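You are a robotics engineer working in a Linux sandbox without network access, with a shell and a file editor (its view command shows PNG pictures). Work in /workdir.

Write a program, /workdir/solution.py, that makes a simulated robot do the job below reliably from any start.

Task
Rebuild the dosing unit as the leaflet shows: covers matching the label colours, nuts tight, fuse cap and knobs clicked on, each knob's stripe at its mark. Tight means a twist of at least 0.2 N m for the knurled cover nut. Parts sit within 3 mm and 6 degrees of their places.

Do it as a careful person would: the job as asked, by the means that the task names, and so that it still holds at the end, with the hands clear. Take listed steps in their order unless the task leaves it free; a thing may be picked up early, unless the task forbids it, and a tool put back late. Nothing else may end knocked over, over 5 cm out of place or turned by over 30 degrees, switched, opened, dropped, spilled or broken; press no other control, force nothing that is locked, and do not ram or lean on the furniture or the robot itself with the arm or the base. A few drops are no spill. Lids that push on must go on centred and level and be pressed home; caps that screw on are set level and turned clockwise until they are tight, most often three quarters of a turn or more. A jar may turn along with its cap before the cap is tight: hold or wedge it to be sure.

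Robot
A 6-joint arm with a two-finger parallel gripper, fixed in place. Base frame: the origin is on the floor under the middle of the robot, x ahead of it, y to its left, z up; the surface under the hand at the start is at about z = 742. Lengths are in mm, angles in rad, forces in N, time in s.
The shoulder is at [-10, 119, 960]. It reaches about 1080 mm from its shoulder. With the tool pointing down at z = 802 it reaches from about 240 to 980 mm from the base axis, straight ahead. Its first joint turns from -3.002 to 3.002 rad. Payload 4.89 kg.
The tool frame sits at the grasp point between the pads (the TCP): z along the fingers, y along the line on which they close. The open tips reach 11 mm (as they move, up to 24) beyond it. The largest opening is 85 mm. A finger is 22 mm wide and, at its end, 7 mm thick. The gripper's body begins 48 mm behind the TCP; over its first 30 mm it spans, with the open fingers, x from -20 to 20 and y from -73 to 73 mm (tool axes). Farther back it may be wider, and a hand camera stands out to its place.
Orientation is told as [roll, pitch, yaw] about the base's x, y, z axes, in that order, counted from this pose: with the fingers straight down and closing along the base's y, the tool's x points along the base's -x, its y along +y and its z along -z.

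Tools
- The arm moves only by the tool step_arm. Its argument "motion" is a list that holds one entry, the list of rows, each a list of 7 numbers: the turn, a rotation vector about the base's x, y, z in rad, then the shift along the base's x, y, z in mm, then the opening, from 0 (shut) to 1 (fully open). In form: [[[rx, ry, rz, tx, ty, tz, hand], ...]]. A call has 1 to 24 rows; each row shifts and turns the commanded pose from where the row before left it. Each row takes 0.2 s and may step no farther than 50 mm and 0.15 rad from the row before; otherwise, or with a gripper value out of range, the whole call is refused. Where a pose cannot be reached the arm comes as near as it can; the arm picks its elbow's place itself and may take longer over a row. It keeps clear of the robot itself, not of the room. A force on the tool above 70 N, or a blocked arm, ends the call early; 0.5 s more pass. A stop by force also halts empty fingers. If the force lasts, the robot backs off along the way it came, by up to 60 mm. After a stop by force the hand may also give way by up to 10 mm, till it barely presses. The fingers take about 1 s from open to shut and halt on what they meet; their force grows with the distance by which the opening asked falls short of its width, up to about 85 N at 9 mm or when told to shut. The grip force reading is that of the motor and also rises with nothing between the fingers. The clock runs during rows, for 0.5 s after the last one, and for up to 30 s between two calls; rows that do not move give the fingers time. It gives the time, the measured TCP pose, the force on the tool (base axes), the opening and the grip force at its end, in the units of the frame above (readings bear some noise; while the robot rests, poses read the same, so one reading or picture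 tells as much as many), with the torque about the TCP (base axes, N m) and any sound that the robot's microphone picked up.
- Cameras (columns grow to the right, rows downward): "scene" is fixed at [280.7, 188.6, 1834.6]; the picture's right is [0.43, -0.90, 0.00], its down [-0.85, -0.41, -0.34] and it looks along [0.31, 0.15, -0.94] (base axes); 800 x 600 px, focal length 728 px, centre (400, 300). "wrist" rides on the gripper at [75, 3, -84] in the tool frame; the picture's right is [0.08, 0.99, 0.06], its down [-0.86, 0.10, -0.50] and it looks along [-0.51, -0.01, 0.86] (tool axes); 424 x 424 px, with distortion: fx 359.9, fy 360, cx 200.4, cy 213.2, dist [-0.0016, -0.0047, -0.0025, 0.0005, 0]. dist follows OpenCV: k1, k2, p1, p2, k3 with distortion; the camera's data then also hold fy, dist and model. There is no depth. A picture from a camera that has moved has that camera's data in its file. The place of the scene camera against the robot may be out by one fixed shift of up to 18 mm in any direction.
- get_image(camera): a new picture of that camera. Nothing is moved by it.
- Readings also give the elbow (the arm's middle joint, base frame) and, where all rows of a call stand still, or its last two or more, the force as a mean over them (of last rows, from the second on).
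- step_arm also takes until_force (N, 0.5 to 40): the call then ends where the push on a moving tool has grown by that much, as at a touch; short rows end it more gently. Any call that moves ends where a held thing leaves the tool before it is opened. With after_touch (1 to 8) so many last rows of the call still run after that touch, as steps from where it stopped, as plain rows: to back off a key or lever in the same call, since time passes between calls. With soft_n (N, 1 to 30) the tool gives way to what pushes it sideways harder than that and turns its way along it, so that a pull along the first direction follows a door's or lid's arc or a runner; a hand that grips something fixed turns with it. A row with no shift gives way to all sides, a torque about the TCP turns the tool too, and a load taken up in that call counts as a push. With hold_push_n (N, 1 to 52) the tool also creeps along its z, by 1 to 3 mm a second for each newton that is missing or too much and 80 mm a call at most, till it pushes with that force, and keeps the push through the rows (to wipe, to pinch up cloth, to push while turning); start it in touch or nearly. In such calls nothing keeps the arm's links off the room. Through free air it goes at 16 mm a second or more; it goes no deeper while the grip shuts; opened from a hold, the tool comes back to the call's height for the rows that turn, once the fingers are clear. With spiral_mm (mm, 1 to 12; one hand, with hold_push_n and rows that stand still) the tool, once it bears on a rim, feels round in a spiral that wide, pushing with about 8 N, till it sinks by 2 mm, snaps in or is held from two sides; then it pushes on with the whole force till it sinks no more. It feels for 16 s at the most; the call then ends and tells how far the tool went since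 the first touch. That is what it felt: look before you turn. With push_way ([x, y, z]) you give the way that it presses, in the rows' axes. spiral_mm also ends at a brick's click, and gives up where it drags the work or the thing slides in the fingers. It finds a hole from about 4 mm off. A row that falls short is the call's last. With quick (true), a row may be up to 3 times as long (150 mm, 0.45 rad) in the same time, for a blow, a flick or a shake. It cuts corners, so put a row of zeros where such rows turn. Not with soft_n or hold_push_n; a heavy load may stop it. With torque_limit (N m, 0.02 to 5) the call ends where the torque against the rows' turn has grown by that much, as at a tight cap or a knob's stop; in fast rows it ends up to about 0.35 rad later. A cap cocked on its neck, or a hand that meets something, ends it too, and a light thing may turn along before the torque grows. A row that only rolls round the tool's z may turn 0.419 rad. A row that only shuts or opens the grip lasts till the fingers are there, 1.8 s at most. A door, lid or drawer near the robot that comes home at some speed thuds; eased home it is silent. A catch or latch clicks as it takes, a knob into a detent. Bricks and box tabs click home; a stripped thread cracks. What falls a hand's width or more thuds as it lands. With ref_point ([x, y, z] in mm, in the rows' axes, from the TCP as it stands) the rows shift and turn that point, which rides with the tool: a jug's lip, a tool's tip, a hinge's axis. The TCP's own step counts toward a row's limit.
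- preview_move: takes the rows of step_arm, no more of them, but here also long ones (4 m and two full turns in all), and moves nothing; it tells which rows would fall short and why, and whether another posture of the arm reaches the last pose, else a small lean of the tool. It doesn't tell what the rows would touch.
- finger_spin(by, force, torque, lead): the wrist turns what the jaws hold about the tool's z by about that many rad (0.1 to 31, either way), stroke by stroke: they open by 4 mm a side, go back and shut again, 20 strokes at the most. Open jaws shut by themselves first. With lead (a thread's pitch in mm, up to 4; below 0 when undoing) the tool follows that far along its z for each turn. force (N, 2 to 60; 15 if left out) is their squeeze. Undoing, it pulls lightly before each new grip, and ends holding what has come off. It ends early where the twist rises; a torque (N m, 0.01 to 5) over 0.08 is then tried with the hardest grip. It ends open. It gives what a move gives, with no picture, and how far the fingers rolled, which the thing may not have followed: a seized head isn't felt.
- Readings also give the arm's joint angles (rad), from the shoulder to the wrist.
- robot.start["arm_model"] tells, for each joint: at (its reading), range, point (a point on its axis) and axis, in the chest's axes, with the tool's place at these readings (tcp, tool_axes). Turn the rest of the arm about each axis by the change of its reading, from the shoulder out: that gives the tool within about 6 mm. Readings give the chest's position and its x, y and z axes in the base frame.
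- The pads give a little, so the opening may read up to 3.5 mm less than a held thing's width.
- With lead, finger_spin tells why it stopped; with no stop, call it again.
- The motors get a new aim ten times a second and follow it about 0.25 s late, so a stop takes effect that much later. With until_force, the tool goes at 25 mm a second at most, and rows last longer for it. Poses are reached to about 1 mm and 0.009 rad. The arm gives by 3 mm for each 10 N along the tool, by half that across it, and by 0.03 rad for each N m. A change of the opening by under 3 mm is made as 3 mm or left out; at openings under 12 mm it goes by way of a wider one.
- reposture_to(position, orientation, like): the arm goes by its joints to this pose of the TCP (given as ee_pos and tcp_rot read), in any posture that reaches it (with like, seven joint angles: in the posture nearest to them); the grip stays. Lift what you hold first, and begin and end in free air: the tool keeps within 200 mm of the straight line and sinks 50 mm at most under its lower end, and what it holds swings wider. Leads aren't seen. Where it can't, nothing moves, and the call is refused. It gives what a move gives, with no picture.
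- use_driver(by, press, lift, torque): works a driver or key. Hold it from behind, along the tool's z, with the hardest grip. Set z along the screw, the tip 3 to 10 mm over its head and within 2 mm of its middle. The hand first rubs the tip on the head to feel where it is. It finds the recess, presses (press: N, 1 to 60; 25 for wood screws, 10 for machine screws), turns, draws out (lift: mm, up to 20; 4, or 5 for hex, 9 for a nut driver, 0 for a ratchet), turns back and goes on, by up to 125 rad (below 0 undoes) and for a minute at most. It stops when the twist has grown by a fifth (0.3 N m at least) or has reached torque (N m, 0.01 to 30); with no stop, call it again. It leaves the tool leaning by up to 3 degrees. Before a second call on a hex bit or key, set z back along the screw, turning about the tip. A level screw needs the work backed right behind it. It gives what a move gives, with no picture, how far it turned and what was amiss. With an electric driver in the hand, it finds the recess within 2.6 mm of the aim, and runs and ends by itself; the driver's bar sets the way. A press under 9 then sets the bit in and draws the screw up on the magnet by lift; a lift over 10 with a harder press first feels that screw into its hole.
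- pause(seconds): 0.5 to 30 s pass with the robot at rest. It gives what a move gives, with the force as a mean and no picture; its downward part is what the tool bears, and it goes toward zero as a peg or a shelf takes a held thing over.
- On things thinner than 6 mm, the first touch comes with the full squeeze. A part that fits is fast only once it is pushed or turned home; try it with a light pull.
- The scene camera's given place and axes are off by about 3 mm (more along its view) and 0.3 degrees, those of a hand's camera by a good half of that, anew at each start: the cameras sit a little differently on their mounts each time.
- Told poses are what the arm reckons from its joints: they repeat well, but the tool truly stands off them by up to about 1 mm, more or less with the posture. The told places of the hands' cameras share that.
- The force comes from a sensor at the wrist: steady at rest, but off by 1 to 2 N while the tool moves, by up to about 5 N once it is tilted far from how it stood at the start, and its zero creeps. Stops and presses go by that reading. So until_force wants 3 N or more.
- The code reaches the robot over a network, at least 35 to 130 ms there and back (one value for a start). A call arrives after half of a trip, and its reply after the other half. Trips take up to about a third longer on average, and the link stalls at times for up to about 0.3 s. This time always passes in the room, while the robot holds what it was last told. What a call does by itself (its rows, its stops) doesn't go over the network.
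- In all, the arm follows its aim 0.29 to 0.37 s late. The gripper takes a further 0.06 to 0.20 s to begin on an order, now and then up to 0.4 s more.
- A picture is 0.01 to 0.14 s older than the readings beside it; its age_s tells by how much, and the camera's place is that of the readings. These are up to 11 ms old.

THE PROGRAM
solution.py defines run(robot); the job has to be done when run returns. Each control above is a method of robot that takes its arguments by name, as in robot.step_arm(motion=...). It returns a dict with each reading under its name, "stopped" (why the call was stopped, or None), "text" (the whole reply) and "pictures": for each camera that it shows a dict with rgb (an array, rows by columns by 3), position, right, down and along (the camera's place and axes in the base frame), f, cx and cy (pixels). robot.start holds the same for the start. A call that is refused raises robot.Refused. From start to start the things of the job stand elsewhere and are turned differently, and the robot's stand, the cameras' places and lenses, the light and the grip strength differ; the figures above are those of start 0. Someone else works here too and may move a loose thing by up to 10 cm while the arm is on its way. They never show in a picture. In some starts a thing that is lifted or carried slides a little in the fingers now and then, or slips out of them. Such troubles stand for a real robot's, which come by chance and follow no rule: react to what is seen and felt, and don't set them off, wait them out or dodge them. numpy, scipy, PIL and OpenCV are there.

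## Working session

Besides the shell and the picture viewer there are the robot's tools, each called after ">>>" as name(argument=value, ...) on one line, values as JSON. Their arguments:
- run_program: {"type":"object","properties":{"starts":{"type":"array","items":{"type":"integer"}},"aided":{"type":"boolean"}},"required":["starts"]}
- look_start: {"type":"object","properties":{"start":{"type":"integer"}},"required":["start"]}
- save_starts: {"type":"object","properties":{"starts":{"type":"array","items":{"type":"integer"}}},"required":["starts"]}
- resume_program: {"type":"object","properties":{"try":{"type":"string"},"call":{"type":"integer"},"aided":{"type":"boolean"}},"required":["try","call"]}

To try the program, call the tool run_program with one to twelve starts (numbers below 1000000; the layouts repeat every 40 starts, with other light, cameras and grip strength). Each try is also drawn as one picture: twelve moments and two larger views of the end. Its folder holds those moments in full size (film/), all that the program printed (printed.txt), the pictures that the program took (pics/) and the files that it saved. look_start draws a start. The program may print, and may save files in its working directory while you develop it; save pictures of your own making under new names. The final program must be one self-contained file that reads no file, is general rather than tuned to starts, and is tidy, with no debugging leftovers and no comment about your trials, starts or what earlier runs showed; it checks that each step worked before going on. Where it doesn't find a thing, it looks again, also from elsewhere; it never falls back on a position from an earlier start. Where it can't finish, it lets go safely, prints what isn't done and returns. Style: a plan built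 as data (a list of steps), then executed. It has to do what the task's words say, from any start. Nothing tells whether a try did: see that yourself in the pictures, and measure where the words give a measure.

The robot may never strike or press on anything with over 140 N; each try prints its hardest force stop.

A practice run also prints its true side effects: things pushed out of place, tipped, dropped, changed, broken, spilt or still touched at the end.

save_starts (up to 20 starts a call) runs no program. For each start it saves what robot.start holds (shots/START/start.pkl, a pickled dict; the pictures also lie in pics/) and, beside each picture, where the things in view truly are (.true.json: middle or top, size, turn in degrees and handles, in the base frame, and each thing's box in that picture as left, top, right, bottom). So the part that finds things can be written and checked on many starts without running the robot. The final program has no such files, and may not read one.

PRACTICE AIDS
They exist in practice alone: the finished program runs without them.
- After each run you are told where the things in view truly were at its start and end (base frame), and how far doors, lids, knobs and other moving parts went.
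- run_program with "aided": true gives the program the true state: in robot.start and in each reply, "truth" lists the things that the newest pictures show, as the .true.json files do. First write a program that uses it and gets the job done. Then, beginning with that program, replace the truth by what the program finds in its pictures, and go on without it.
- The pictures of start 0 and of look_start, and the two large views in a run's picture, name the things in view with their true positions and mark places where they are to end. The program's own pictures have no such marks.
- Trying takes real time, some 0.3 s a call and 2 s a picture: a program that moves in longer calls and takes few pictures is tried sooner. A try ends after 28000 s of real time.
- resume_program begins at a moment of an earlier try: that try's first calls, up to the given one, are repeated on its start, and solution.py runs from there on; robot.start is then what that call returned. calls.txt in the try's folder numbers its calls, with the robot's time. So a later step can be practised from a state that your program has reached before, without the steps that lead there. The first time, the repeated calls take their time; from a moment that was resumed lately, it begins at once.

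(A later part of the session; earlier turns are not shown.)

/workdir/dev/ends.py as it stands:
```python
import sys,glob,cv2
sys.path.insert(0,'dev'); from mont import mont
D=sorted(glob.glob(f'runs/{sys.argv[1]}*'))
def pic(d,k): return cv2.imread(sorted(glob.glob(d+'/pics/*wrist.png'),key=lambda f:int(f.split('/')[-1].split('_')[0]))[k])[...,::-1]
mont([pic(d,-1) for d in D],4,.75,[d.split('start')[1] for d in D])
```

```bash
cd /workdir && cat runs/040_start1033/printed.txt | cut -c1-200 | head -100; ls runs/040_start1033
```

```text
  #1 look/fly 6  t2.1 [571.8, 386.2, 1101.0] [-0.004, -0.002, 0.6] F[0.3, -0.7, -0.2] Mz0.0 w85.1/0.2 
  #2 spot_unit/look get_image
unit (0.8445566324782983, array([575.7 , 398.24, 797.85]), 0.95199860684289)
  #3 look/fly 3  t7.9 [523.7, 395.0, 1100.1] [0.004, 0.001, 0.655] F[0.5, 0.2, 0.1] Mz0.0 w85.1/0.1 
  #4 spot_unit/look get_image
unit (0.8549466817735483, array([575.32, 397.58, 800.34]), 0.9446964033585976)
  #5 look/fly 9  t14.7 [549.3, 358.1, 1080.0] [0.002, 0.0, 1.655] F[0.1, -0.1, 0.2] Mz0.0 w85.1/0.2 
  #6 calibrate/look get_image
  #7 look/fly 10  t17.4 [568.7, 377.4, 966.1] [-0.002, 0.002, 2.808] F[0.2, 0.6, 0.3] Mz0.02 w85.1/0.1 
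  #8 calibrate/look get_image
  #9 look/fly 22  t22.6 [623.7, 467.5, 987.0] [-0.093, 0.436, 0.434] F[0.2, -0.7, 0.6] Mz-0.01 w85.1/0.1 
  #10 calibrate/look get_image
  #11 look/fly 22  t27.7 [597.0, 389.9, 966.5] [-0.004, 0.005, -1.943] F[1.0, 0.0, 0.1] Mz-0.01 w85.1/0.0 
  #12 calibrate/look get_image
calib 0.8621264141359446 [572.82 397.81 801.86] 0.9449292109337649 [ 0.34 -3.46 -1.77] [-6.35  3.72 -9.98]
  #13 look/fly 8  t31.6 [599.5, 383.1, 889.4] [0.0, -0.002, -1.035] F[0.3, -0.3, 0.3] Mz0.02 w85.1/0.1 
  #14 calibrate/look get_image
  #15 look/fly 14  t35.4 [561.5, 404.8, 911.7] [0.052, -0.244, 0.452] F[0.3, -0.4, -0.3] Mz-0.02 w85.1/0.0 
  #16 calibrate/look get_image
  #17 look/fly 14  t38.9 [548.4, 416.7, 889.3] [-0.002, -0.004, 1.962] F[1.2, -0.6, -0.1] Mz0.02 w85.1/0.1 
  #18 calibrate/look get_image
calib 0.8521120164003494 [572.8  397.74 801.88] 0.9435964846080074 [0.55 0.95 0.42] [ 3.21 -2.64 10.13]
===== tube [-96.  30.   0.]
  #19 look/fly 9  t42.0 [528.2, 659.4, 977.2] [0.003, 0.007, 0.92] F[0.3, -0.2, -0.2] Mz-0.01 w85.1/0.0 
  #20 sweep/look get_image
  #21 look/fly 4  t45.8 [532.2, 704.7, 894.6] [0.004, -0.002, 0.956] F[0.4, -0.4, 0.1] Mz0.01 w85.1/0.0 
  #22 locate/look get_image
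locate tube 0.91 [542.34 687.07 749.26] (0.88, array([542.25, 686.65, 749.26]), 0)
grasp 17.5 lean 0.0 cost 0 gaps [4.8, 4.8]
  #23 pick/fly 8  t50.7 [544.4, 640.7, 887.6] [0.0, -0.004, 0.043] F[0.2, 0.6, 0.5] Mz0.02 w50.4/0.1 
  #24 pick/fly 2 {'until_force': 15} t53.7 [543.1, 639.9, 829.3] [-0.002, -0.002, 0.037] F[0.8, 0.3, -0.2] Mz0.02 w50.4/0.1 
  #25 take/pick get_image
pregrasp 0.76 [0.31 0.25 0.  ] 0.3
  #26 take/pick 4  t55.2 [545.4, 640.8, 812.0] [-0.005, 0.004, 0.045] F[1.0, 0.0, 0.7] Mz-0.02 w20.0/0.0 
  #27 take/pick 6 {'until_force': 8} t57.1 [544.6, 640.1, 784.3] [0.0, -0.003, 0.045] F[0.6, -0.3, 0.0] Mz-0.01 w20.3/0.2 
  #28 pick/grip 1  t58.7 [544.5, 640.1, 784.3] [0.0, -0.003, 0.045] F[1.2, -0.7, 0.2] Mz0.0 w11.2/95.8 
  #29 line_up/fly 6  t60.7 [557.3, 549.1, 898.8] [0.009, -0.002, 0.454] F[0.5, 0.4, 0.2] Mz0.0 w20.8/0.1 
tube of the left pump: the arm was stopped (DROP 3/14)
SETBACK the arm was stopped (DROP 3/14) 
  #30 recover/grip 1  t61.9 [557.2, 549.3, 898.7] [0.007, -0.002, 0.462] F[0.1, 0.2, -0.1] Mz-0.01 w0.0/73.7 
LOST at [536.51 591.13 863.99]
  #31 perform/recover 5  t63.6 [557.2, 549.3, 938.2] [0.007, -0.002, 0.462] F[-0.2, -0.5, -0.6] Mz0.0 w0.0/76.1 
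  #32 look/fly 4  t66.2 [548.7, 569.5, 891.1] [-0.003, 0.002, 0.833] F[0.1, -0.5, 0.4] Mz0.01 w85.1/0.0 
  #33 locate/look get_image
locate tube 1.0 [557.17 549.47 745.26] None
  #34 look/fly 6  t73.5 [528.1, 526.3, 1001.2] [-0.002, 0.0, 1.433] F[0.5, 0.1, 0.2] Mz0.0 w85.1/0.1 
  #35 locate/look get_image
  #36 look/fly 5  t81.2 [524.5, 646.3, 900.5] [0.0, 0.002, 0.923] F[1.3, -0.8, -0.2] Mz-0.01 w85.1/0.1 
  #37 locate/look get_image
locate tube 0.9 [533.15 625.81 756.2 ] (0.89, array([532.79, 626.08, 756.54]), 17)
  #38 look/fly 17  t90.6 [524.5, 607.9, 902.5] [-0.002, -0.005, 3.126] F[0.5, 0.3, -0.1] Mz0.01 w85.1/0.0 
  #39 examine/look get_image
  #40 look/fly 24  t96.3 [545.2, 618.9, 902.7] [0.0, 0.002, -0.039] F[0.7, -0.2, -0.3] Mz-0.01 w85.1/0.0 
  #41 look/fly 9  t98.8 [553.1, 623.6, 902.7] [0.004, 0.004, -1.276] F[0.1, -0.2, -0.3] Mz-0.01 w85.1/0.1 
  #42 examine/look get_image
examined 66 0.85 [532.65 625.96 756.54] 17
grasp 23.8 lean 0.29 cost 0 gaps [36.3, 5.2]
  #43 pick/fly 19  t131.9 [580.2, 612.7, 890.3] [-0.045, 0.283, 0.817] F[0.2, -0.7, -0.3] Mz-0.01 w50.4/0.0 
  #44 pick/fly 2 {'until_force': 15} t134.8 [579.2, 613.6, 834.2] [-0.045, 0.285, 0.815] F[1.0, -0.1, 0.5] Mz-0.01 w50.4/0.0 
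  #45 take/pick get_image
pregrasp 0.78 [ 0.34 -0.18  0.  ] 0.2
  #46 take/pick 4  t136.3 [577.9, 608.9, 819.7] [-0.045, 0.285, 0.824] F[0.6, -1.0, 0.8] Mz-0.04 w20.3/0.1 
  #47 take/pick 6 {'until_force': 8} t138.1 [572.8, 604.0, 791.9] [-0.045, 0.285, 0.815] F[0.9, -0.1, 1.2] Mz0.0 w20.3/0.0 
  #48 pick/grip 1  t139.8 [572.8, 604.0, 792.0] [-0.045, 0.285, 0.815] F[0.6, -0.3, 1.1] Mz0.0 w11.2/95.9 
  #49 line_up/fly 11  t142.8 [589.7, 306.6, 898.1] [-0.005, 0.0, 1.555] F[0.3, -0.2, 0.0] Mz0.02 w11.2/95.4 
  #50 line_up/fly 1 {'until_force': 15} t144.7 [590.1, 308.4, 869.4] [0.005, 0.002, 1.554] F[0.6, -0.3, 0.2] Mz0.03 w11.2/95.5 
  #51 perform/line_up get_image
slide fits [(0.71, -0.1), (0.71, -0.1), (0.43, 1.8), (0.43, 4.3), (0.45, 8.5), (0.37, 14.2)]
held 0.7 [-0.    0.12  0.  ] -0.1
unit 0.85 [-0.16 -0.06  0.  ] -0.08
  #52 insert/shift 6  t146.8 [589.2, 307.5, 856.7] [0.009, 0.002, 1.553] F[0.5, -0.4, -0.3] Mz0.03 w11.2/96.2 
  #53 insert/shift 12 {'until_force': 12} t148.6 [589.5, 307.6, 851.5] [0.01, 0.005, 1.552] F[0.7, 0.0, 0.1] Mz0.02 w11.2/95.2 {'stopped in row 6': 'TOUCH'}
touch at [-0.27  0.02 14.9 ] -0.1 [0.7 0.  0.1]
  #54 insert/shift 4  t150.1 [591.2, 307.6, 855.5] [0.003, 0.0, 1.551] F[-0.3, 0.1, -0.5] Mz0.01 w11.2/95.7 
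  #55 insert/shift 12 {'until_force': 12} t152.4 [591.4, 307.7, 845.6] [0.003, 0.0, 1.551] F[0.7, -0.4, 0.5] Mz0.01 w11.2/95.7 {'stopped in row 9': 'TOUCH'}
touch at [1.88 0.33 8.67] -0.1 [ 0.7 -0.4  0.5]
  #56 insert/shift 4  t153.9 [589.6, 308.5, 849.4] [0.003, 0.0, 1.553] F[0.4, -0.3, -0.6] Mz0.02 w11.2/95.7 
  #57 insert/shift 9 {'until_force': 12} t156.3 [590.3, 307.9, 837.5] [0.003, 0.0, 1.551] F[0.3, -0.1, 1.3] Mz0.0 w11.2/95.2 {'stopped in row 9': 'TOUCH'}
touch at [0.78 0.53 0.57] -0.1 [ 0.3 -0.1  1.3]
  #58 let_go/grip 1  t157.5 [590.3, 307.9, 837.4] [0.003, 0.0, 1.551] F[0.6, 0.2, 0.5] Mz0.01 w20.8/0.0 
  #59 perform/let_go 4  t159.0 [590.2, 308.1, 874.9] [0.003, 0.0, 1.551] F[0.4, 0.2, -1.1] Mz0.01 w20.8/0.1 
  #60 feel_top/grip 1  t160.2 [590.1, 308.1, 874.8] [0.003, 0.0, 1.551] F[0.4, -0.3, -1.1] Mz0.01 w0.0/69.6 
  #61 feel_top/shift 13 {'until_force': 10} t163.3 [589.7, 306.9, 848.1] [0.003, 0.0, 1.551] F[-0.3, -0.1, 1.0] Mz0.01 w0.0/75.5 {'stopped in row 13': 'TOUCH'}
top at -0.2 
===== tube [ 0. 30.  0.]
  #62 look/fly 1  t164.2 [589.7, 306.7, 887.6] [0.002, -0.002, 1.551] F[0.5, -0.7, -0.4] Mz0.0 w0.0/76.4 
  #63 look/fly 11  t167.0 [625.5, 139.9, 976.3] [0.007, 0.002, 0.2] F[0.5, -0.7, 0.3] Mz0.01 w85.1/0.0 
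  #64 sweep/look get_image
  #65 look/fly 4  t174.3 [716.5, 183.2, 894.4] [-0.004, 0.005, 0.248] F[0.3, -0.3, 0.1] Mz0.01 w85.1/0.1 
  #66 locate/look get_image
locate tube 0.89 [711.9  162.54 749.26] (0.9, array([712.37, 162.67, 749.26]), 0)
  #67 look/fly 17  t183.5 [693.5, 154.5, 894.8] [-0.003, -0.002, 2.44] F[0.2, -0.5, 0.1] Mz0.01 w85.1/0.0 
  #68 examine/look get_image
  #69 look/fly 24  t189.1 [716.9, 150.1, 895.0] [0.005, -0.002, -0.717] F[0.2, -0.3, -0.1] Mz0.02 w85.1/0.0 
  #70 look/fly 9  t191.5 [725.7, 147.6, 895.3] [0.003, -0.002, -1.953] F[-0.6, -0.4, -0.5] Mz0.0 w85.1/0.1 
  #71 examine/look get_image
examined 45 0.86 [712.44 162.69 749.26] 0
grasp 23.2 lean 0.0 cost 0 gaps [17.8, 17.8]
  #72 pick/fly 19  t220.7 [690.0, 204.0, 887.4] [-0.002, -0.002, 0.531] F[0.3, 0.1, 0.0] Mz0.02 w50.4/0.0 
  #73 pick/fly 2 {'until_force': 15} t223.6 [689.1, 202.8, 829.1] [-0.002, -0.002, 0.527] F[0.3, -0.1, -0.1] Mz0.0 w50.4/0.4 
calls.txt
film
film.png
log.pkl
pics
printed.txt
solution.py
```

```bash
cd /workdir && cp old/solution_034.py solution.py && grep -n "" runs/040_start1033/printed.txt | awk -F: '/#6[5-7][0-9] |#68[0-2] /{if(!s)s=$1; e=$1} END{print s,e}' | (read s e; sed -n "${s},${e}p" runs/040_start1033/printed.txt | cut -c1-190)
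```

```text
  #650 sweep/look get_image
  #651 look/fly 8  t1899.7 [457.9, -2.1, 976.0] [-0.007, -0.005, 1.0] F[-0.1, 0.0, 0.1] Mz0.02 w85.1/0.1 
  #652 sweep/look get_image
  #653 look/fly 4  t1905.3 [552.1, 17.4, 900.1] [0.007, 0.009, 1.0] F[-0.8, -0.2, -0.2] Mz0.02 w85.1/0.1 
  #654 locate/look get_image
locate nut 0.71 [559.52   5.39 759.64] (0.68, array([553.94,   2.22, 759.64]), 90)
  #655 look/fly 10  t1910.8 [536.6, -6.4, 900.6] [-0.002, -0.002, 2.196] F[0.7, 0.2, -0.4] Mz-0.01 w85.1/0.1 
  #656 examine/look get_image
  #657 look/fly 24  t1916.4 [560.1, -15.6, 900.5] [-0.003, -0.002, -0.969] F[-0.1, -0.1, -0.1] Mz0.0 w85.1/0.0 
  #658 look/fly 9  t1918.8 [568.8, -19.2, 900.3] [-0.002, 0.002, -2.206] F[-0.5, -0.3, 0.2] Mz-0.01 w85.1/0.0 
  #659 examine/look get_image
examined 7 0.48 [566.27  -3.98 759.64] 90
  #660 look/fly 24  t1933.8 [327.2, 427.1, 976.5] [-0.004, 0.002, 0.962] F[0.3, -0.4, -0.8] Mz-0.02 w85.1/0.0 
  #661 free_spot/look get_image
  #662 look/fly 13  t1939.7 [570.0, 12.7, 901.3] [0.007, -0.004, -0.012] F[-0.4, 0.2, -0.6] Mz0.0 w85.1/0.0 
  #663 locate/look get_image
locate nut 0.48 [566.27  -3.98 759.64] (0.72, array([562.7 ,  -0.71, 759.64]), 90)
  #664 look/fly 17  t1946.8 [541.2, -11.4, 899.8] [0.0, 0.001, 2.19] F[0.2, 0.3, -0.7] Mz0.0 w85.1/0.0 
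  #665 examine/look get_image
  #666 look/fly 24  t1952.4 [563.8, -20.5, 899.4] [-0.002, 0.002, -0.985] F[0.0, -0.3, -0.4] Mz0.0 w85.1/0.0 
  #667 look/fly 9  t1954.8 [573.5, -23.5, 899.6] [-0.005, 0.002, -2.218] F[-0.2, 0.5, -0.5] Mz0.0 w85.1/0.2 
  #668 examine/look get_image
examined 7 0.52 [558.96 -13.91 759.64] 90
grasp 58.7 lean 1.04 cost -43.8 gaps [36.6, -1.0]
  #669 pick/fly 24  t1971.9 [595.6, 22.1, 894.5] [-0.581, 0.569, -0.059] F[0.2, -1.4, 0.9] Mz-0.08 w49.9/0.0 
  #670 pick/fly 7  t1973.9 [603.1, 35.9, 884.8] [0.007, 1.033, 0.834] F[0.4, -1.4, 1.1] Mz-0.09 w49.9/0.0 
  #671 pick/fly 2 {'until_force': 15} t1978.2 [603.3, 35.9, 795.1] [0.003, 1.033, 0.829] F[0.5, -2.0, 1.6] Mz-0.16 w49.9/0.4 
  #672 restand/pick get_image
pregrasp 0.42 [0.69 0.02 0.  ] 2.8
  #673 restand/pick 4  t1979.7 [592.8, 25.8, 786.7] [-0.007, 1.04, 0.876] F[1.3, -1.0, 1.2] Mz-0.16 w30.1/0.1 
  #674 restand/pick 6 {'until_force': 8} t1981.5 [577.3, 8.0, 772.2] [-0.007, 1.033, 0.876] F[0.5, -1.1, 1.1] Mz-0.08 w30.1/0.0 
  #675 pick/grip 1  t1983.2 [577.3, 8.2, 772.2] [-0.005, 1.033, 0.876] F[0.5, -0.7, 1.8] Mz-0.17 w17.6/95.6 
  #676 set_down/fly 19  t1987.8 [359.1, 417.4, 891.8] [0.002, -0.539, 1.529] F[-0.9, -0.3, -2.9] Mz-0.08 w5.1/92.9 
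  #677 set_down/fly 2 {'until_force': 15} t1991.6 [359.7, 417.2, 807.2] [-0.009, -0.534, 1.534] F[-0.2, -0.7, -0.9] Mz-0.03 w0.0/74.6 {'stopped in row 2': 'the held thing left the tool; the 
front nut of the right pump: the arm was stopped (stopped in row 2: the held thing left the tool; the commanded pose is now the measured one)
SETBACK the arm was stopped (stopped in row 2: the held thing left the tool; the commanded pose is now the measured one) 
  #678 recover/grip 1  t1992.5 [359.7, 417.2, 807.1] [-0.007, -0.536, 1.533] F[-0.1, -0.6, -0.6] Mz-0.02 w0.0/74.4 
LOST at [360.39 429.69 778.81]
  #679 perform/recover 5  t1994.1 [359.7, 417.2, 847.2] [-0.007, -0.536, 1.533] F[-1.1, -0.3, -0.8] Mz-0.14 w0.0/74.7 
  #680 look/fly 1  t1995.0 [359.6, 417.1, 889.8] [-0.007, -0.536, 1.533] F[-0.3, -0.4, -1.0] Mz-0.07 w0.0/74.4 
  #681 look/fly 9  t1998.7 [350.0, 447.6, 898.8] [0.0, -0.003, 0.962] F[-0.3, -0.4, -0.3] Mz0.0 w85.1/0.0 
  #682 locate/look get_image
```

```bash
cd /workdir && diff -r old/src7 src; grep -v "^  #" runs/040_start1033/printed.txt | grep -E "=====|SETBACK|LOST|not done|Not done" | cut -c1-120 | tail -60
```

```text
diff -r old/src7/10_shapes.py src/10_shapes.py
192a193,197
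>     def seems_toppled(self):
>         """Whether it lies there clearly enough to be believed after looks from three sides."""
>         return not self.upright and self.score > 0.53
> 
>     @property
diff -r old/src7/40_cell.py src/40_cell.py
247c247,249
<                 if match and match.margin > 0:
---
>                 elif not match and guess.seems_toppled:
>                     match = self.examine(guess, view)
>                 if match and (match.margin > 0 or match.seems_toppled):
280c282,285
<         """An empty place for the part within easy reach, in a tray or on the table."""
---
>         """An empty place for the part within easy reach, in a tray or on the table.
> 
>         The deeper it lies in the work area, the more freely the hand can lean there.
>         """
283a289,290
>         depth = np.minimum(10 * ndimage.distance_transform_edt(self.outside == 0), 130)
>         effort = 0.03 * norm(self.cells - part.middle) + 0.1 * abs(self.radius - 560) - 0.6 * depth
287,288c294,295
<             effort = 0.03 * norm(self.cells - part.middle) + 0.1 * abs(self.radius - 560)
<             spot = self.best_cell(np.where(allowed, np.minimum(room, need + 40) - effort, -np.inf))
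---
>             spare = np.minimum(room - need, 40) + 5 * np.minimum(room - need, 0)
>             spot = self.best_cell(np.where(allowed, spare - effort, -np.inf))
diff -r old/src7/50_work.py src/50_work.py
139a140,145
>     def prospect(self, part, relief):
>         """How well the hand could go on to right a part that is put down like this."""
>         choices = () if part.upright else righting_grasps(part)
>         return max([0.0, *(self.merit(part.pose @ grasp.tool, grasp.opening, relief) - grasp.cost
>                            for grasp in choices)])
> 
144c150
<                           for goal in goals])
---
>                           + self.prospect(replace(arm.held, pose=goal), there) for goal in goals])
===== tube [-96.  30.   0.]
SETBACK the arm was stopped (DROP 3/14) 
LOST at [536.51 591.13 863.99]
===== tube [ 0. 30.  0.]
===== tube [96. 30.  0.]
===== hub [-96.  30.   0.]
===== hub [ 0. 30.  0.]
===== hub [96. 30.  0.]
SETBACK the arm was stopped (DROP 2/10) 
LOST at [534.99 557.15 862.66]
===== red cover [-96.  30.  16.]
SETBACK the arm was stopped (DROP 5/13) 
LOST at [585.18 473.58 862.86]
===== blue cover [ 0. 30. 16.]
SETBACK the arm was stopped (DROP 4/12) 
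LOST at [534.28 606.03 862.57]
===== yellow cover [96. 30. 16.]
SETBACK the arm was stopped (DROP 4/9) 
LOST at [477.17 452.43 863.36]
===== nut [-135.84   53.     21.  ]
SETBACK the arm was stopped (DROP 2/15) 
LOST at [481.56 542.78 863.49]
===== nut [-56.16   7.    21.  ]
SETBACK the arm was stopped (DROP 2/11) 
LOST at [506.69 578.35 863.05]
===== nut [-39.84  53.    21.  ]
SETBACK the arm was stopped (DROP 2/12) 
LOST at [488.23 642.83 863.06]
===== nut [39.84  7.   21.  ]
===== nut [56.16 53.   21.  ]
SETBACK the arm was stopped (DROP 5/18) 
LOST at [482.   264.32 861.85]
===== nut [135.84   7.    21.  ]
SETBACK the arm was stopped (stopped in row 2: the held thing left the tool; the commanded pose is now the measured one)
LOST at [360.39 429.69 778.81]
SETBACK the arm was stopped (DROP 3/14) 
LOST at [531.74 186.11 862.67]
===== fuse [ 48. -58.   0.]
SETBACK the arm was stopped (DROP 5/14) 
LOST at [645.7  399.55 862.86]
SETBACK the fingers met something beside the fuse 
SETBACK the fingers met something beside the fuse 
SETBACK the fingers met something beside the fuse 
SETBACK the fingers met something beside the fuse 
===== fuse cap [ 48.  -58.   13.5]
SETBACK the fingers met something beside the fuse cap 
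SETBACK the fingers met something beside the fuse cap 
SETBACK the fuse cap is no longer where it was 
SETBACK the fingers met something beside the fuse cap 
SETBACK the fingers met something beside the fuse cap 
SETBACK the fingers met something beside the fuse cap 
SETBACK the fingers met something beside the fuse cap 
SETBACK the fingers met something beside the fuse cap 
===== knob [-96. -58.   0.]
SETBACK the fingers missed the knob 
SETBACK the fingers met something beside the knob 
===== knob [  0. -58.   0.]
===== knob [ 96. -58.   0.]
```

>>> run_program(starts=[2038,2039])

```text
start 2038: the program ran to its end; ended at 2204 s after 629 calls; force stops 0; side effects: none; picture: runs/041_start2038/film.png
truly, at the start (base frame, mm): white dosing unit middle [580.0, 349.0, 787.0], turned -151.0 degrees; cream squeeze tube middle [644.0, 658.0, 759.0], turned 102.0 degrees; orange roller hub middle [604.0, 598.0, 761.0], turned 102.0 degrees; red pump cover middle [630.0, 758.0, 759.0], turned 45.0 degrees; cream squeeze tube middle [708.0, 590.0, 759.0], turned 88.0 degrees; orange roller hub middle [552.0, 762.0, 761.0], turned 83.0 degrees; blue pump cover middle [805.0, 127.0, 758.0], turned 118.0 degrees; cream squeeze tube middle [762.0, 709.0, 759.0], turned -124.0 degrees; orange roller hub middle [852.0, 20.0, 761.0], turned 44.0 degrees; yellow pump cover middle [725.0, 96.0, 758.0], turned 89.0 degrees; ceramic fuse middle [545.0, -79.0, 762.0], turned 46.0 degrees; knurled cover nut middle [511.0, 734.0, 755.0], turned -47.0 degrees; knurled cover nut middle [526.0, 660.0, 755.0], turned 50.0 degrees; black speed knob middle [640.0, 99.0, 756.0], turned 130.0 degrees; knurled cover nut middle [536.0, 612.0, 755.0], turned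 70.0 degrees; knurled cover nut middle [713.0, -21.0, 755.0], turned -118.0 degrees
truly, at the end (base frame, mm): white dosing unit middle [579.0, 349.0, 787.0], turned -151.0 degrees; cream squeeze tube middle [588.0, 333.0, 810.0], turned -152.0 degrees; red pump cover middle [671.0, 367.0, 825.0], turned 29.0 degrees; cream squeeze tube middle [666.0, 376.0, 810.0], turned -151.0 degrees; blue pump cover middle [593.0, 324.0, 825.0], turned -151.0 degrees; cream squeeze tube middle [510.0, 291.0, 810.0], turned -152.0 degrees; yellow pump cover middle [515.0, 281.0, 825.0], turned 29.0 degrees; knurled cover nut middle [472.0, 282.0, 826.0], turned -89.0 degrees; knurled cover nut middle [558.0, 280.0, 826.0], turned -106.0 degrees; black speed knob middle [632.0, 438.0, 808.0], turned -152.0 degrees; knurled cover nut middle [550.0, 324.0, 826.0], turned -7.0 degrees; knurled cover nut middle [636.0, 323.0, 826.0], turned 146.0 degrees; black speed knob middle [476.0, 352.0, 808.0], turned -152.0 degrees; knurled cover nut middle [714.0, 365.0, 826.0], turned 105.0 degrees; knurled cover nut middle [628.0, 367.0, 826.0], turned -13.0 degrees; black speed knob middle [554.0, 395.0, 808.0], turned -152.0 degrees
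red cover of the left pump: the fingers missed the red cover
The nut holds 0.33 N m.
The nut holds 0.35 N m.
The nut holds 0.38 N m.
The nut holds 0.33 N m.
The nut holds 0.37 N m.
The nut holds 0.33 N m.
The dosing unit is rebuilt.

start 2039: the program ran to its end; ended at 2199 s after 590 calls; force stops 0; side effects: none; picture: runs/041_start2039/film.png
truly, at the start (base frame, mm): white dosing unit middle [615.0, 232.0, 777.0], turned 165.0 degrees; cream squeeze tube middle [698.0, 660.0, 748.0], turned 84.0 degrees; orange roller hub middle [681.0, 497.0, 750.0], turned 58.0 degrees; red pump cover middle [794.0, 663.0, 748.0], turned -100.0 degrees; cream squeeze tube middle [657.0, 577.0, 748.0], turned -93.0 degrees; orange roller hub middle [574.0, 683.0, 750.0], turned -159.0 degrees; blue pump cover middle [777.0, -45.0, 747.0], turned 90.0 degrees; cream squeeze tube middle [683.0, -5.0, 747.0], turned -61.0 degrees; orange roller hub middle [737.0, -150.0, 750.0], turned -138.0 degrees; yellow pump cover middle [769.0, 535.0, 748.0], turned -60.0 degrees; ceramic fuse middle [518.0, -107.0, 755.0], turned -119.0 degrees; knurled cover nut middle [586.0, 619.0, 744.0], turned -81.0 degrees; knurled cover nut middle [556.0, 596.0, 744.0], turned 126.0 degrees; black speed knob middle [674.0, -78.0, 745.0], turned -38.0 degrees; knurled cover nut middle [542.0, 536.0, 744.0], turned -150.0 degrees; knurled cover nut middle [581.0, 8.0, 744.0], turned -151.0 degrees
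truly, at the end (base frame, mm): white dosing unit middle [619.0, 232.0, 777.0], turned 162.0 degrees; cream squeeze tube middle [527.0, 241.0, 801.0], turned 162.0 degrees; red pump cover middle [697.0, 175.0, 816.0], turned -18.0 degrees; cream squeeze tube middle [614.0, 213.0, 801.0], turned 163.0 degrees; blue pump cover middle [610.0, 203.0, 816.0], turned 162.0 degrees; cream squeeze tube middle [701.0, 186.0, 801.0], turned 163.0 degrees; yellow pump cover middle [523.0, 231.0, 816.0], turned -18.0 degrees; knurled cover nut middle [493.0, 263.0, 817.0], turned 13.0 degrees; knurled cover nut middle [552.0, 198.0, 817.0], turned 176.0 degrees; black speed knob middle [548.0, 311.0, 799.0], turned 163.0 degrees; knurled cover nut middle [580.0, 235.0, 817.0], turned -41.0 degrees; knurled cover nut middle [640.0, 170.0, 817.0], turned -42.0 degrees; black speed knob middle [636.0, 283.0, 799.0], turned 162.0 degrees; knurled cover nut middle [668.0, 208.0, 817.0], turned 166.0 degrees; knurled cover nut middle [727.0, 142.0, 817.0], turned 74.0 degrees; black speed knob middle [723.0, 255.0, 799.0], turned 162.0 degrees
The nut holds 0.35 N m.
The nut holds 0.33 N m.
The nut holds 0.33 N m.
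The nut holds 0.33 N m.
The nut holds 0.34 N m.
The nut holds 0.39 N m.
The dosing unit is rebuilt.
```

```bash
cd /workdir && python3 dev/ends.py 041 && cat src/30_arm.py
```

```text
# ----------------------------------------------------------------------------------- arm

FULLY_OPEN = 85.0
PLAY = 9.0      # by which the fingers open wider than a part
MOST_LEAN = 1.1
CAMERA_BOX = box(40, 100, -25, 25, -125, -70)


class Setback(Exception):
    """An attempt at a step did not work out."""


class Impasse(Exception):
    """The job cannot be finished."""


# A picture or a pose that defeats the arithmetic is a setback like any other.
SETBACKS = (Setback, ValueError, IndexError, cv2.error)


def tool_pose(position, yaw, lean=(0, 0, 0)):
    return Pose(position, turn(lean) @ yawed(yaw) @ FINGERS_DOWN)


def yaw_and_lean(tool):
    axis = np.cross(-UP, tool.R[:, 2])
    lean = unit_vector(axis) * np.arctan2(norm(axis), -tool.R[2, 2])
    return bearing(-(turn(-lean) @ tool.R)[:, 0]), lean


def slant(tool):
    return np.pi - tool.tilt


class Arm:
    """Absolute moves on top of step_arm, the arm's reach, and the hand camera."""

    def __init__(self, robot):
        self.robot, self.reading = robot, robot.start
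        self.opening, self.sounds = min(self.width, FULLY_OPEN), ""
        self.told_mount = self.pose.inverse() @ camera_pose(robot.start["pictures"]["wrist"])
        self.mount = self.told_mount
        self.held = None        # the part between the fingers, posed in the tool frame
        model = robot.start["arm_model"]
        joints, axes = np.array(model["point"]), np.array(model["axis"])
        self.origin = joints[0] + robot.start["chest position"]
        self.length = sum(norm(np.cross(joints[i + 1] - joints[i], axes[1])) for i in (2, 3))
        self.side_offset = (joints[5] - joints[0]) @ axes[1]
        self.wrist_link = abs((joints[6] - joints[5]) @ axes[5])
        self.hand_length = (model["tcp"] - joints[5]) @ axes[6]
        self.roll_limit = model["range"][6][1] - 0.06

    @property
    def pose(self):
        axes = Rotation.from_euler("xyz", self.reading["tcp_rot"]).as_matrix()
        return Pose(self.reading["ee_pos"], axes @ FINGERS_DOWN)

    @property
    def width(self):
        return self.reading["width"]

    @property
    def tips(self):
        return self.pose([0, 0, tip_reach(self.width)])

    @property
    def force(self):
        return np.array(self.reading.get("mean force", self.reading["contact_force"]))

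    @property
    def twist(self):
        """The torque against a clockwise turn of the hand about the vertical."""
        return self.reading["moment"][2]

    @property
    def load(self):
        """The held part, posed in the room."""
        return replace(self.held, pose=self.pose @ self.held.pose)

    def carrying_to(self, goal):
        """The tool's pose at which the held part has this pose."""
        return goal @ self.held.pose.inverse()

    def azimuth(self, point):
        """The first joint's angle that brings the wrist over this point."""
        offset = (point - self.origin)[:2]
        return bearing(offset) - np.arcsin(min(self.side_offset / norm(offset), 1.0))

    def wrist(self, tool):
        """The middle of the last wrist joint, and the directions of the two links before it."""
        middle = tool([0, 0, -self.hand_length])
        across = heading(self.azimuth(middle) + np.pi / 2)
        return middle, unit_vector(np.cross(tool.R[:, 2], across)), across

    def roll(self, tool):
        """The last joint's angle."""
        link = self.wrist(tool)[1]
        return np.arctan2(link @ tool.R[:, 1], -link @ tool.R[:, 0])

    def shortfall(self, tool):
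        """The level shift that would bring the pose within reach."""
        middle, link, across = self.wrist(tool)
        offset = middle - self.origin
        stretch = norm(offset - self.side_offset * across - self.wrist_link * link)
        # Close by and far round to either side, the elbow meets the robot's stand.
        direction = np.clip(bearing(offset), -1.3, 2.1)
        nearest = np.interp(direction, (0.5, 0.9, 1.6, 2.1), (295, 425, 425, 510))
        radius = max(norm(offset[:2]) + min(self.length - 5 - stretch, 0), nearest)
        return radius * heading(direction) - at_height(offset, 0)

    def reaches(self, tool):
        return (norm(self.shortfall(tool)) < 1 and abs(self.roll(tool)) < self.roll_limit
                and slant(tool) < MOST_LEAN)

    def within_reach(self, tool):
        for _ in range(30):
            shift = self.shortfall(tool)
            if norm(shift) < 1:
                break
            tool = tool.shifted(shift)
        return tool

    def bulk(self, tool):
        """Points on the gripper's body, the camera and the underside of the wrist."""
        middle, link, across = self.wrist(tool)
        joints = middle - np.cumsum([0 * UP, self.wrist_link * link, self.side_offset * across], 0)
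        return np.vstack([tool(np.vstack([CAMERA_BOX, *hand_boxes(0)[-2:]])),
                          *(joint + disc(40, -48, corners=8) for joint in joints)])

    def between(self, start, goal, pace):
        """One pose for each row from start to goal, never rolling past the last joint's stop."""
        ends = []
        for tool in (start, goal):
            yaw, lean = yaw_and_lean(tool)
            unwound = self.azimuth(self.wrist(tool)[0]) - self.roll(tool)
            ends.append(np.r_[tool.p, unwound + wrap(yaw - unwound), lean])
        change = ends[1] - ends[0]
        count = int(max(norm(change[:3]) / pace, (abs(change[3]) + norm(change[4:])) / 0.14)) + 1
        return [tool_pose(row[:3], row[3], row[4:]) for row in np.linspace(*ends, count + 1)[1:]]

    def call(self, control, **arguments):
        try:
            self.reading = control(**arguments)
        except self.robot.Refused as refusal:
            raise Setback(f"a move was refused ({refusal})") from refusal
        self.sounds += str(self.reading.get("heard", ""))

    def move(self, *goals, pace=47.0, opening=None, rest=0, **options):
        """Go through the poses at `pace` mm a row. Returns False if the move was cut short."""
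        if opening is not None:
            self.opening = float(np.clip(opening, 0, FULLY_OPEN))
        path = [self.pose]
        for goal in goals:
            path += self.between(path[-1], goal, pace)
        path += [path[-1]] * rest
        for first in range(0, len(path) - 1, 24):
            leg = path[first:first + 25]
            rows = [np.r_[turn_vector(b.R @ a.R.T), b.p - a.p, self.opening / FULLY_OPEN]
                    .round(6).tolist() for a, b in zip(leg, leg[1:])]
            self.call(self.robot.step_arm, motion=[rows], **options)
            if self.reading["stopped"] or "out of reach" in self.reading["text"]:
                return False
        return True

    def shift(self, *offsets, **options):
        """A move without any turn, which is the most exact kind."""
        return self.move(*map(self.pose.shifted, offsets), **options)

    def ease_off(self):
        """Take back a downward push, so that the hand does not lunge when it opens."""
        for _ in range(4):
            if self.force[2] > 4:
                self.shift(UP * 0.36 * self.force[2], pace=5, rest=2)

    def travel(self, *goals, **options):
        """A move through free air."""
        if not self.move(*goals, **options):
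            raise Setback(f"the arm was stopped ({self.reading['stopped'] or 'out of reach'})")

    def grip(self, opening):
        self.move(opening=opening, rest=1)

    def spin(self, **options):
        """Turn what is between the fingers; return why that ended early, if it did."""
        self.call(self.robot.finger_spin, **options)
        self.opening = self.width
        return self.reading["stopped"] or ""

    def picture(self):
        picture = self.robot.get_image(camera="wrist")["pictures"]["wrist"]
        return dict(picture, width=self.width)

    def view(self, picture=None):
        picture = picture or self.picture()
        tool = camera_pose(picture) @ self.told_mount.inverse()
        return View(picture, tool @ self.mount, tool, picture["width"])

    def past_load(self, view):
        """The view with the held part masked out."""
        for points in self.load.solids() if self.held else ():
            view = view.without(points)
        return view
```

```bash
cd /workdir && cat src/00_head.py src/35_relief.py && sed -n 1,215p src/50_work.py
```

```text
"""Rebuild the dosing unit: tubes, hubs, covers, nuts, fuse, fuse cap and knobs.

Things are found by fitting the outlines of simple solid models to the hand camera's
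pictures. Lengths are in mm, angles in rad; model lengths are nominal and are multiplied
by the scale that is measured on the unit.
"""
from copy import copy
from dataclasses import dataclass, replace
from functools import cached_property, lru_cache
from itertools import permutations, product

import cv2
import numpy as np
from scipy import ndimage
from scipy.linalg import block_diag
from scipy.spatial.transform import Rotation

# ------------------------------------------------------------------------------ geometry

UP = np.array([0.0, 0.0, 1.0])
FINGERS_DOWN = np.diag([-1.0, 1.0, -1.0])


def turn(vector):
    return cv2.Rodrigues(np.asarray(vector, float))[0]


def turn_vector(matrix):
    return Rotation.from_matrix(matrix).as_rotvec()


def yawed(angle):
    return turn(UP * angle)


def wrap(angle, period=2 * np.pi):
    return (angle + period / 2) % period - period / 2


def heading(angle):
    return np.array([np.cos(angle), np.sin(angle), 0.0])


def bearing(vector):
    return np.arctan2(vector[1], vector[0])


def norm(vectors):
    return np.linalg.norm(vectors, axis=-1)


def unit_vector(vectors):
    return vectors / np.maximum(norm(vectors), 1e-9)[..., None]


def at_height(point, z):
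    return np.array([point[0], point[1], z], float)


class Pose:
    """A rigid transform; `a @ b` chains two of them and `a(points)` applies one."""

    def __init__(self, p=(0, 0, 0), R=np.eye(3)):
        self.p, self.R = np.array(p, float), np.array(R, float)

    def __call__(self, points):
        return np.asarray(points, float) @ self.R.T + self.p

    def __matmul__(self, other):
        return Pose(self(other.p), self.R @ other.R)

    def inverse(self):
        return Pose(-self.p @ self.R, self.R.T)

    def shifted(self, offset):
        return Pose(self.p + offset, self.R)

    def raised_to(self, z):
        return Pose(at_height(self.p, z), self.R)

    def nudged(self, step):
        """Shift by step[:3] and turn by step[3:6], both in the outer frame's axes."""
        return Pose(self.p + step[:3], turn(step[3:6]) @ self.R)

    @property
    def yaw(self):
        return bearing(self.R[:, 0])

    @property
    def tilt(self):
        return np.arccos(np.clip(self.R[2, 2], -1, 1))
# ------------------------------------------------------------------------ room for the hand

@lru_cache(maxsize=None)
def hand_points(width):
    """Points that fill the hand and the room that its fingers sweep as they close."""
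    lattice = np.stack(np.meshgrid(*[np.linspace(0, 1, 6)] * 3), -1).reshape(-1, 3)
    closed_pads = hand_boxes(width - PLAY)[:6:5]
    return np.vstack([part.min(0) + lattice * np.ptp(part, axis=0)
                      for part in [*hand_boxes(width), *closed_pads, CAMERA_BOX]])


class Relief:
    """The heights of what stands around a point, on a grid of 1 mm."""

    REACH = 170

    def __init__(self, centre, floor, solids):
        self.corner = at_height(centre - self.REACH, floor)
        self.heights = np.zeros((2 * self.REACH + 1,) * 2, np.float32)
        for points in sorted(solids, key=lambda points: points[:, 2].max()):
            fill_hull(self.heights, (points - self.corner)[:, :2], points[:, 2].max() - floor)

    def with_clutter(self, view, table, known):
        """Add the trays' rims, and every edge in the view that no known solid accounts for.

        All that lies beyond a rim counts as rim, so that none ever comes between the fingers.
        """
        ticks = np.arange(len(self.heights))
        grid = at_height(self.corner, table) + np.dstack([*np.meshgrid(ticks, ticks, 0)])
        low, high = view.project(grid), view.project(grid + TRAY_RIM * UP)
        shown, green = True, True
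        for pixels in (low, high):
            shown &= sample(view.free, pixels, cv2.INTER_NEAREST) > 0
            green &= greenness(sample(view.rgb, pixels)) > 0.2
        trays = np.zeros(shown.shape, np.uint8)
        for patch in large_patches(green & shown):
            fill_hull(trays, patch, 1)
        inset = ndimage.distance_transform_edt(trays | ~shown)
        rims = shown & (inset < 5) if trays[self.REACH, self.REACH] else trays > 0
        for points in known:
            view = view.without(points)
        edges = sample(view.slope * cv2.erode(view.free, np.ones((13, 13), np.uint8)), high) > 9
        by_tray = ndimage.maximum_filter(trays, 15) > 0
        tops = np.select([edges & ~by_tray, rims | edges & (inset > 12)], [60, TRAY_RIM])
        relief = Relief(self.corner + self.REACH, self.corner[2], [])
        relief.heights = np.maximum(self.heights, (tops > 0) * (table + tops - self.corner[2]))
        return relief

    @cached_property
    def gaps(self):
        """For each height, the level distance to what reaches up to it; below zero within."""
        levels = (np.uint8(self.heights <= z) for z in range(int(self.heights.max()) + 2))
        return np.array([np.minimum(cv2.distanceTransform(free, cv2.DIST_L2, 3), 50)
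                         - np.minimum(cv2.distanceTransform(1 - free, cv2.DIST_L2, 3), 50)
                         for free in levels])

    def clearance(self, tool, width):
        """The least level gap between the hand and anything else."""
        points = tool(hand_points(round(width))) - self.corner
        x, y, z = np.clip(np.round(points).astype(int), 0, np.array(self.gaps.shape[::-1]) - 1).T
        return self.gaps[z, y, x].min() if points[:, 2].min() > 0.5 else -np.inf
# ---------------------------------------------------------------------------------- grasps

LEANS = np.radians([-60, -50, -40, -32, -20, 0, 20, 32, 40, 50, 60])
STAND_OFF = Pose([0, 0, -45])
ATTEMPTS = 8
SNUG_TORQUE, TIGHT_TORQUE, AMPLE_TORQUE = 0.08, 0.24, 0.32
HOLD_DOWN = 20
THREAD_PITCH = 1.0
HEIGHT_TOLERANCE = 2.2
STRIPE_TOLERANCE = np.radians(3)
NEAR_STEPS = [0 * UP, *disc(1.2, 0, corners=6)]
FAR_STEPS = disc(2.2, 0, corners=10)


@dataclass(frozen=True)
class Grasp:
    tool: Pose                  # in the part's frame
    width: float
    cost: float = 0.0
    landing: Pose = Pose()      # how the part is set down if it is not fitted at once

    @property
    def opening(self):
        return min(self.width + PLAY, FULLY_OPEN)


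def grasps(part, leans=(0.0,)):
    """The ways to take a part from its top, leaning about the line on which the jaws close."""
    kind, hold = part.kind, np.array(part.kind.hold)
    if kind is TUBE:
        holds = [(hold, 0, kind.width, 0)]
        if any(leans):
            holds += [(hold + [x, 0, 0], 0, kind.width, 1.5) for x in (-20, 20)]
            holds += [(hold, np.pi / 2, BRIDGE_LENGTH, 0),
                      (np.array([0, -5, 1.5]), np.pi / 2, LOOP_WIDTH, 8)]
    else:
        holds = [(hold + aside * heading(yaw) + up * UP, yaw, kind.width, abs(aside) / 3 + up)
                 for yaw, aside, up in product(all_turns(2, 10), (0, -5.5, 5.5), (0, 2.5))]
    for (tips, yaw, width, cost), flip, lean in product(holds, (0, np.pi), leans):
        width *= part.scale
        tool = tool_pose(tips * part.scale + UP * 12, yaw + flip, lean * heading(yaw + np.pi / 2))
        depth = (12 - 11 * abs(np.sin(lean))) / np.cos(lean) - tip_reach(width)
        yield Grasp(tool @ Pose([0, 0, depth]), width, cost)


def righting_swings(part):
    """The ways (heading, swing, lean of the hand) to turn a toppled part towards upright.

    One that is upside down takes two goes; one in a tight corner is first moved as it lies.
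    """
    tilt, yaw = part.pose.tilt, bearing(part.pose.R[:, 2])
    yaws = [yaw, yaw + np.pi][:1 + part.kind.reversible]
    if tilt > 2.9:
        yaws = part.pose.yaw + all_turns(1, 30)
    swings = [tilt] if tilt < 2 else [np.pi / 2] if 90 in part.kind.tilts else [np.pi / 2, 2.0]
    for yaw, swing, extra in product(yaws, swings, (0, -0.25, 0.25)):
        yield yaw, swing, swing / 2 + extra
    yield from product(yaws[0] + all_turns(2, 22.5), [0.0], LEANS)


def righting_grasps(part):
    """The ways to take a toppled part across its widest points."""
    corners = part.corners
    for (yaw, swing, lean), flip, depth in product(righting_swings(part), (0, np.pi), (8, 3)):
        across, swung = heading(yaw + np.pi / 2), turn(swing * heading(yaw - np.pi / 2))
        extent, width = corners @ across, np.ptp(corners @ across)
        a, b = (corners[abs(extent - end) < 0.6].mean(0) for end in (extent.min(), extent.max()))
        skew = norm(b - a) / width - 1
        if skew < (0.01 if swing else 0.15) and width < FULLY_OPEN - 6:
            tool = tool_pose((a + b) / 2, yaw + flip, lean * across) @ Pose([0, 0, depth])
            for up in (UP, swung[2]):
                lowest = (tool([[-11, 0, 0], [11, 0, 0]]) @ up).min()
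                tool = tool.shifted(up * max((corners @ up).min() + 1.2 - lowest, 0))
            turned = replace(part, pose=Pose(R=swung) @ part.pose)
            along = abs(across @ part.pose.R[:, 2])
            cost = 30 * (skew + along * (1 - along)) - 25 * swing - depth / 2
            yield Grasp(part.pose.inverse() @ tool @ Pose([0, 0, -tip_reach(width)]), width, cost,
                        turned.pose.shifted(-turned.foot))


def alike(kind):
    """The turns about its axis that leave a part as it was."""
    return [Pose(R=yawed(angle)) for angle in all_turns(1, 360 / (kind.fold or 24))]


def stands(spot):
    return [Pose(spot, yawed(angle)) for angle in all_turns(1, 20)]


# ------------------------------------------------------------------------------ handling

class Fitter:
    """Carries out the steps of the plan."""

    def __init__(self, robot):
        self.arm = Arm(robot)
        self.bench = Bench(robot, self.arm)
        self.placed = None      # the part that was let go on its seat, until it is fastened
        self.last_hold = None   # how it lay in the hand, and the opening then

    def seat(self, step):
        unit = self.bench.unit
        return Pose(unit.at(step.seat.p), unit.pose.R @ step.seat.R)

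    def seats(self, step):
        return [self.seat(step) @ spin for spin in alike(step.kind)]

    def merit(self, tool, opening, *reliefs):
        """How well the hand fits at this pose; minus infinity if it cannot get there."""
        if not all(map(self.arm.reaches, (tool, tool.shifted(45 * UP), tool @ STAND_OFF))):
            return -np.inf
        gaps = np.array([relief.clearance(tool, opening) for relief in reliefs])
        if gaps[0] < -4:
            return -np.inf
        return (4 * np.sum(np.sqrt(np.clip(gaps, 0, 9)) + np.minimum(gaps, 0))
                - self.bench.crowding(tool) - 0.4 * self.arm.roll(tool) ** 2)

    def choose_grasp(self, part, view, choices, goals):
        """The best grasp by which to bring the part to one of the goal poses, if any will do."""
        bench = self.bench
        known = bench.relief(part.middle, part.foot[2] - 0.5, but=part)
        solids = [points for thing in [part, *bench.loose] for points in thing.solids()]
        cluttered = known.with_clutter(view.without(bench.unit.at(UNIT_BULK)), bench.table, solids)
        there = bench.relief(goals[0].p, bench.table - 0.5, but=part)
        takes = []
        for grasp in choices:
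            tool = part.pose @ grasp.tool
            lean = max(slant(tool), slant(grasp.landing @ grasp.tool))
            merit = self.merit(tool, grasp.opening, known, cluttered)
            takes.append((merit - 3 * lean - grasp.cost, grasp))
        takes.sort(key=lambda take: -take[0])
        options = []
        for (merit, grasp), goal in product(takes[:36], goals):
            tool = goal @ grasp.landing @ grasp.tool
            options.append((merit + self.merit(tool, grasp.opening, there), grasp))
        merit, grasp = max(options, key=lambda option: option[0], default=(-np.inf, None))
        if np.isfinite(merit): print("grasp", round(merit, 1), "lean", round(slant(part.pose @ grasp.tool), 2), "cost", round(grasp.cost, 1), "gaps", [round(float(r.clearance(part.pose @ grasp.tool, grasp.opening)), 1) for r in (known, cluttered)])  # DEV
        return grasp if np.isfinite(merit) else None

    def prospect(self, part, relief):
        """How well the hand could go on to right a part that is put down like this."""
        choices = () if part.upright else righting_grasps(part)
        return max([0.0, *(self.merit(part.pose @ grasp.tool, grasp.opening, relief) - grasp.cost
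                           for grasp in choices)])

    def choose_goal(self, goals):
        """The index of that goal pose of the held part which suits the hand best."""
        arm, there = self.arm, self.bench.relief(goals[0].p, self.bench.table - 5)
        return np.argmax([self.merit(arm.carrying_to(goal), arm.width + PLAY, there)
                          + self.prospect(replace(arm.held, pose=goal), there) for goal in goals])

    def pick(self, part, view, grasp):
        arm, bench = self.arm, self.bench
        bench.loose = [other for other in bench.loose if not other.overlaps(part)] + [part]
        bench.fly(part.pose @ grasp.tool @ STAND_OFF, max(grasp.opening, 50))
        close = arm.view()
        seen = fit([close], part, spans=(8, 6, 4, 3, 2))[0]
        if part.kind is HUB and part.upright:
            seen = with_rollers_found([view, close], seen)
        print("pregrasp", round(seen.score, 2), seen.pose.p - part.pose.p, np.degrees(wrap(seen.pose.yaw - part.pose.yaw)).round(1))  # DEV
        note("pregrasp", seen)  # DEV
        if seen.score < 0.35:
            raise Setback(f"the {part.kind.name} is no longer where it was")
        tool = seen.pose @ grasp.tool
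        arm.travel(tool @ Pose([0, 0, -28]), opening=grasp.opening, pace=10, rest=2)
        arm.move(tool, pace=5, until_force=8)
        # Next to a tray's rim, the top edge of an upright part is enough to hold it by.
        overlap = part.kind.height * part.scale - seen.pose.inverse()(arm.tips)[2]
        if norm(arm.pose.p - tool.p) > 2.5 and not (part.upright and overlap > 1.5):
            bench.bumps += [arm.pose(box(-9, 9, y - 3, y + 3, 18, 24))
                            for y in (-arm.width / 2 - 4, arm.width / 2 + 4)]
            raise Setback(f"the fingers met something beside the {part.kind.name}")
        arm.grip(0)
        if not (grasp.width - 4 if part.upright else 4) < arm.width < grasp.width + 2:
            arm.grip(grasp.opening)
            raise Setback(f"the fingers missed the {part.kind.name}")
        bench.loose.remove(part)
        bench.forget(part.middle, part.kind.radius + 40)
        in_hand = arm.pose.inverse() @ seen.pose
        in_hand.p[1] = grasp.tool.inverse().p[1]
        arm.held = replace(seen, pose=in_hand, ground="unknown")

    def let_go(self):
        """Open the fingers and draw them back off the part."""
        arm = self.arm
        arm.ease_off()
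        self.last_hold, arm.held = (arm.held, arm.width), None
        arm.grip(arm.width + PLAY)
        arm.travel(arm.pose @ Pose([0, 0, -38]), pace=10)

    def set_down(self, spot, landing=Pose()):
        """Put the held part on a free spot."""
        arm, goals = self.arm, [stand @ landing for stand in stands(spot)]
        goal = goals[self.choose_goal(goals)]
        tool = arm.carrying_to(goal)
        self.bench.fly(tool.shifted(25 * UP))
        arm.move(tool.shifted(-8 * UP), pace=1.5, until_force=4)
        print("set down at", arm.pose.p - tool.p)  # DEV
        self.bench.expect(arm.held, goal)
        self.let_go()

    def restand(self, part):
        """Fetch a part that lies on its side or too far off, and stand it up within easy reach."""
        spot = self.bench.free_spot(part)
        part, view = self.bench.locate(part.kind)
        choices = grasps(part, LEANS) if part.upright else righting_grasps(part)
        grasp = self.choose_grasp(part, view, choices, stands(spot))
        if not grasp:
            raise Setback(f"the {part.kind.name} is out of reach")
        self.pick(part, view, grasp)
        self.set_down(spot, grasp.landing)

    def take(self, step):
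        """Pick up a part for the step in a way that lets it go onto its seat."""
        for _ in range(5):
```

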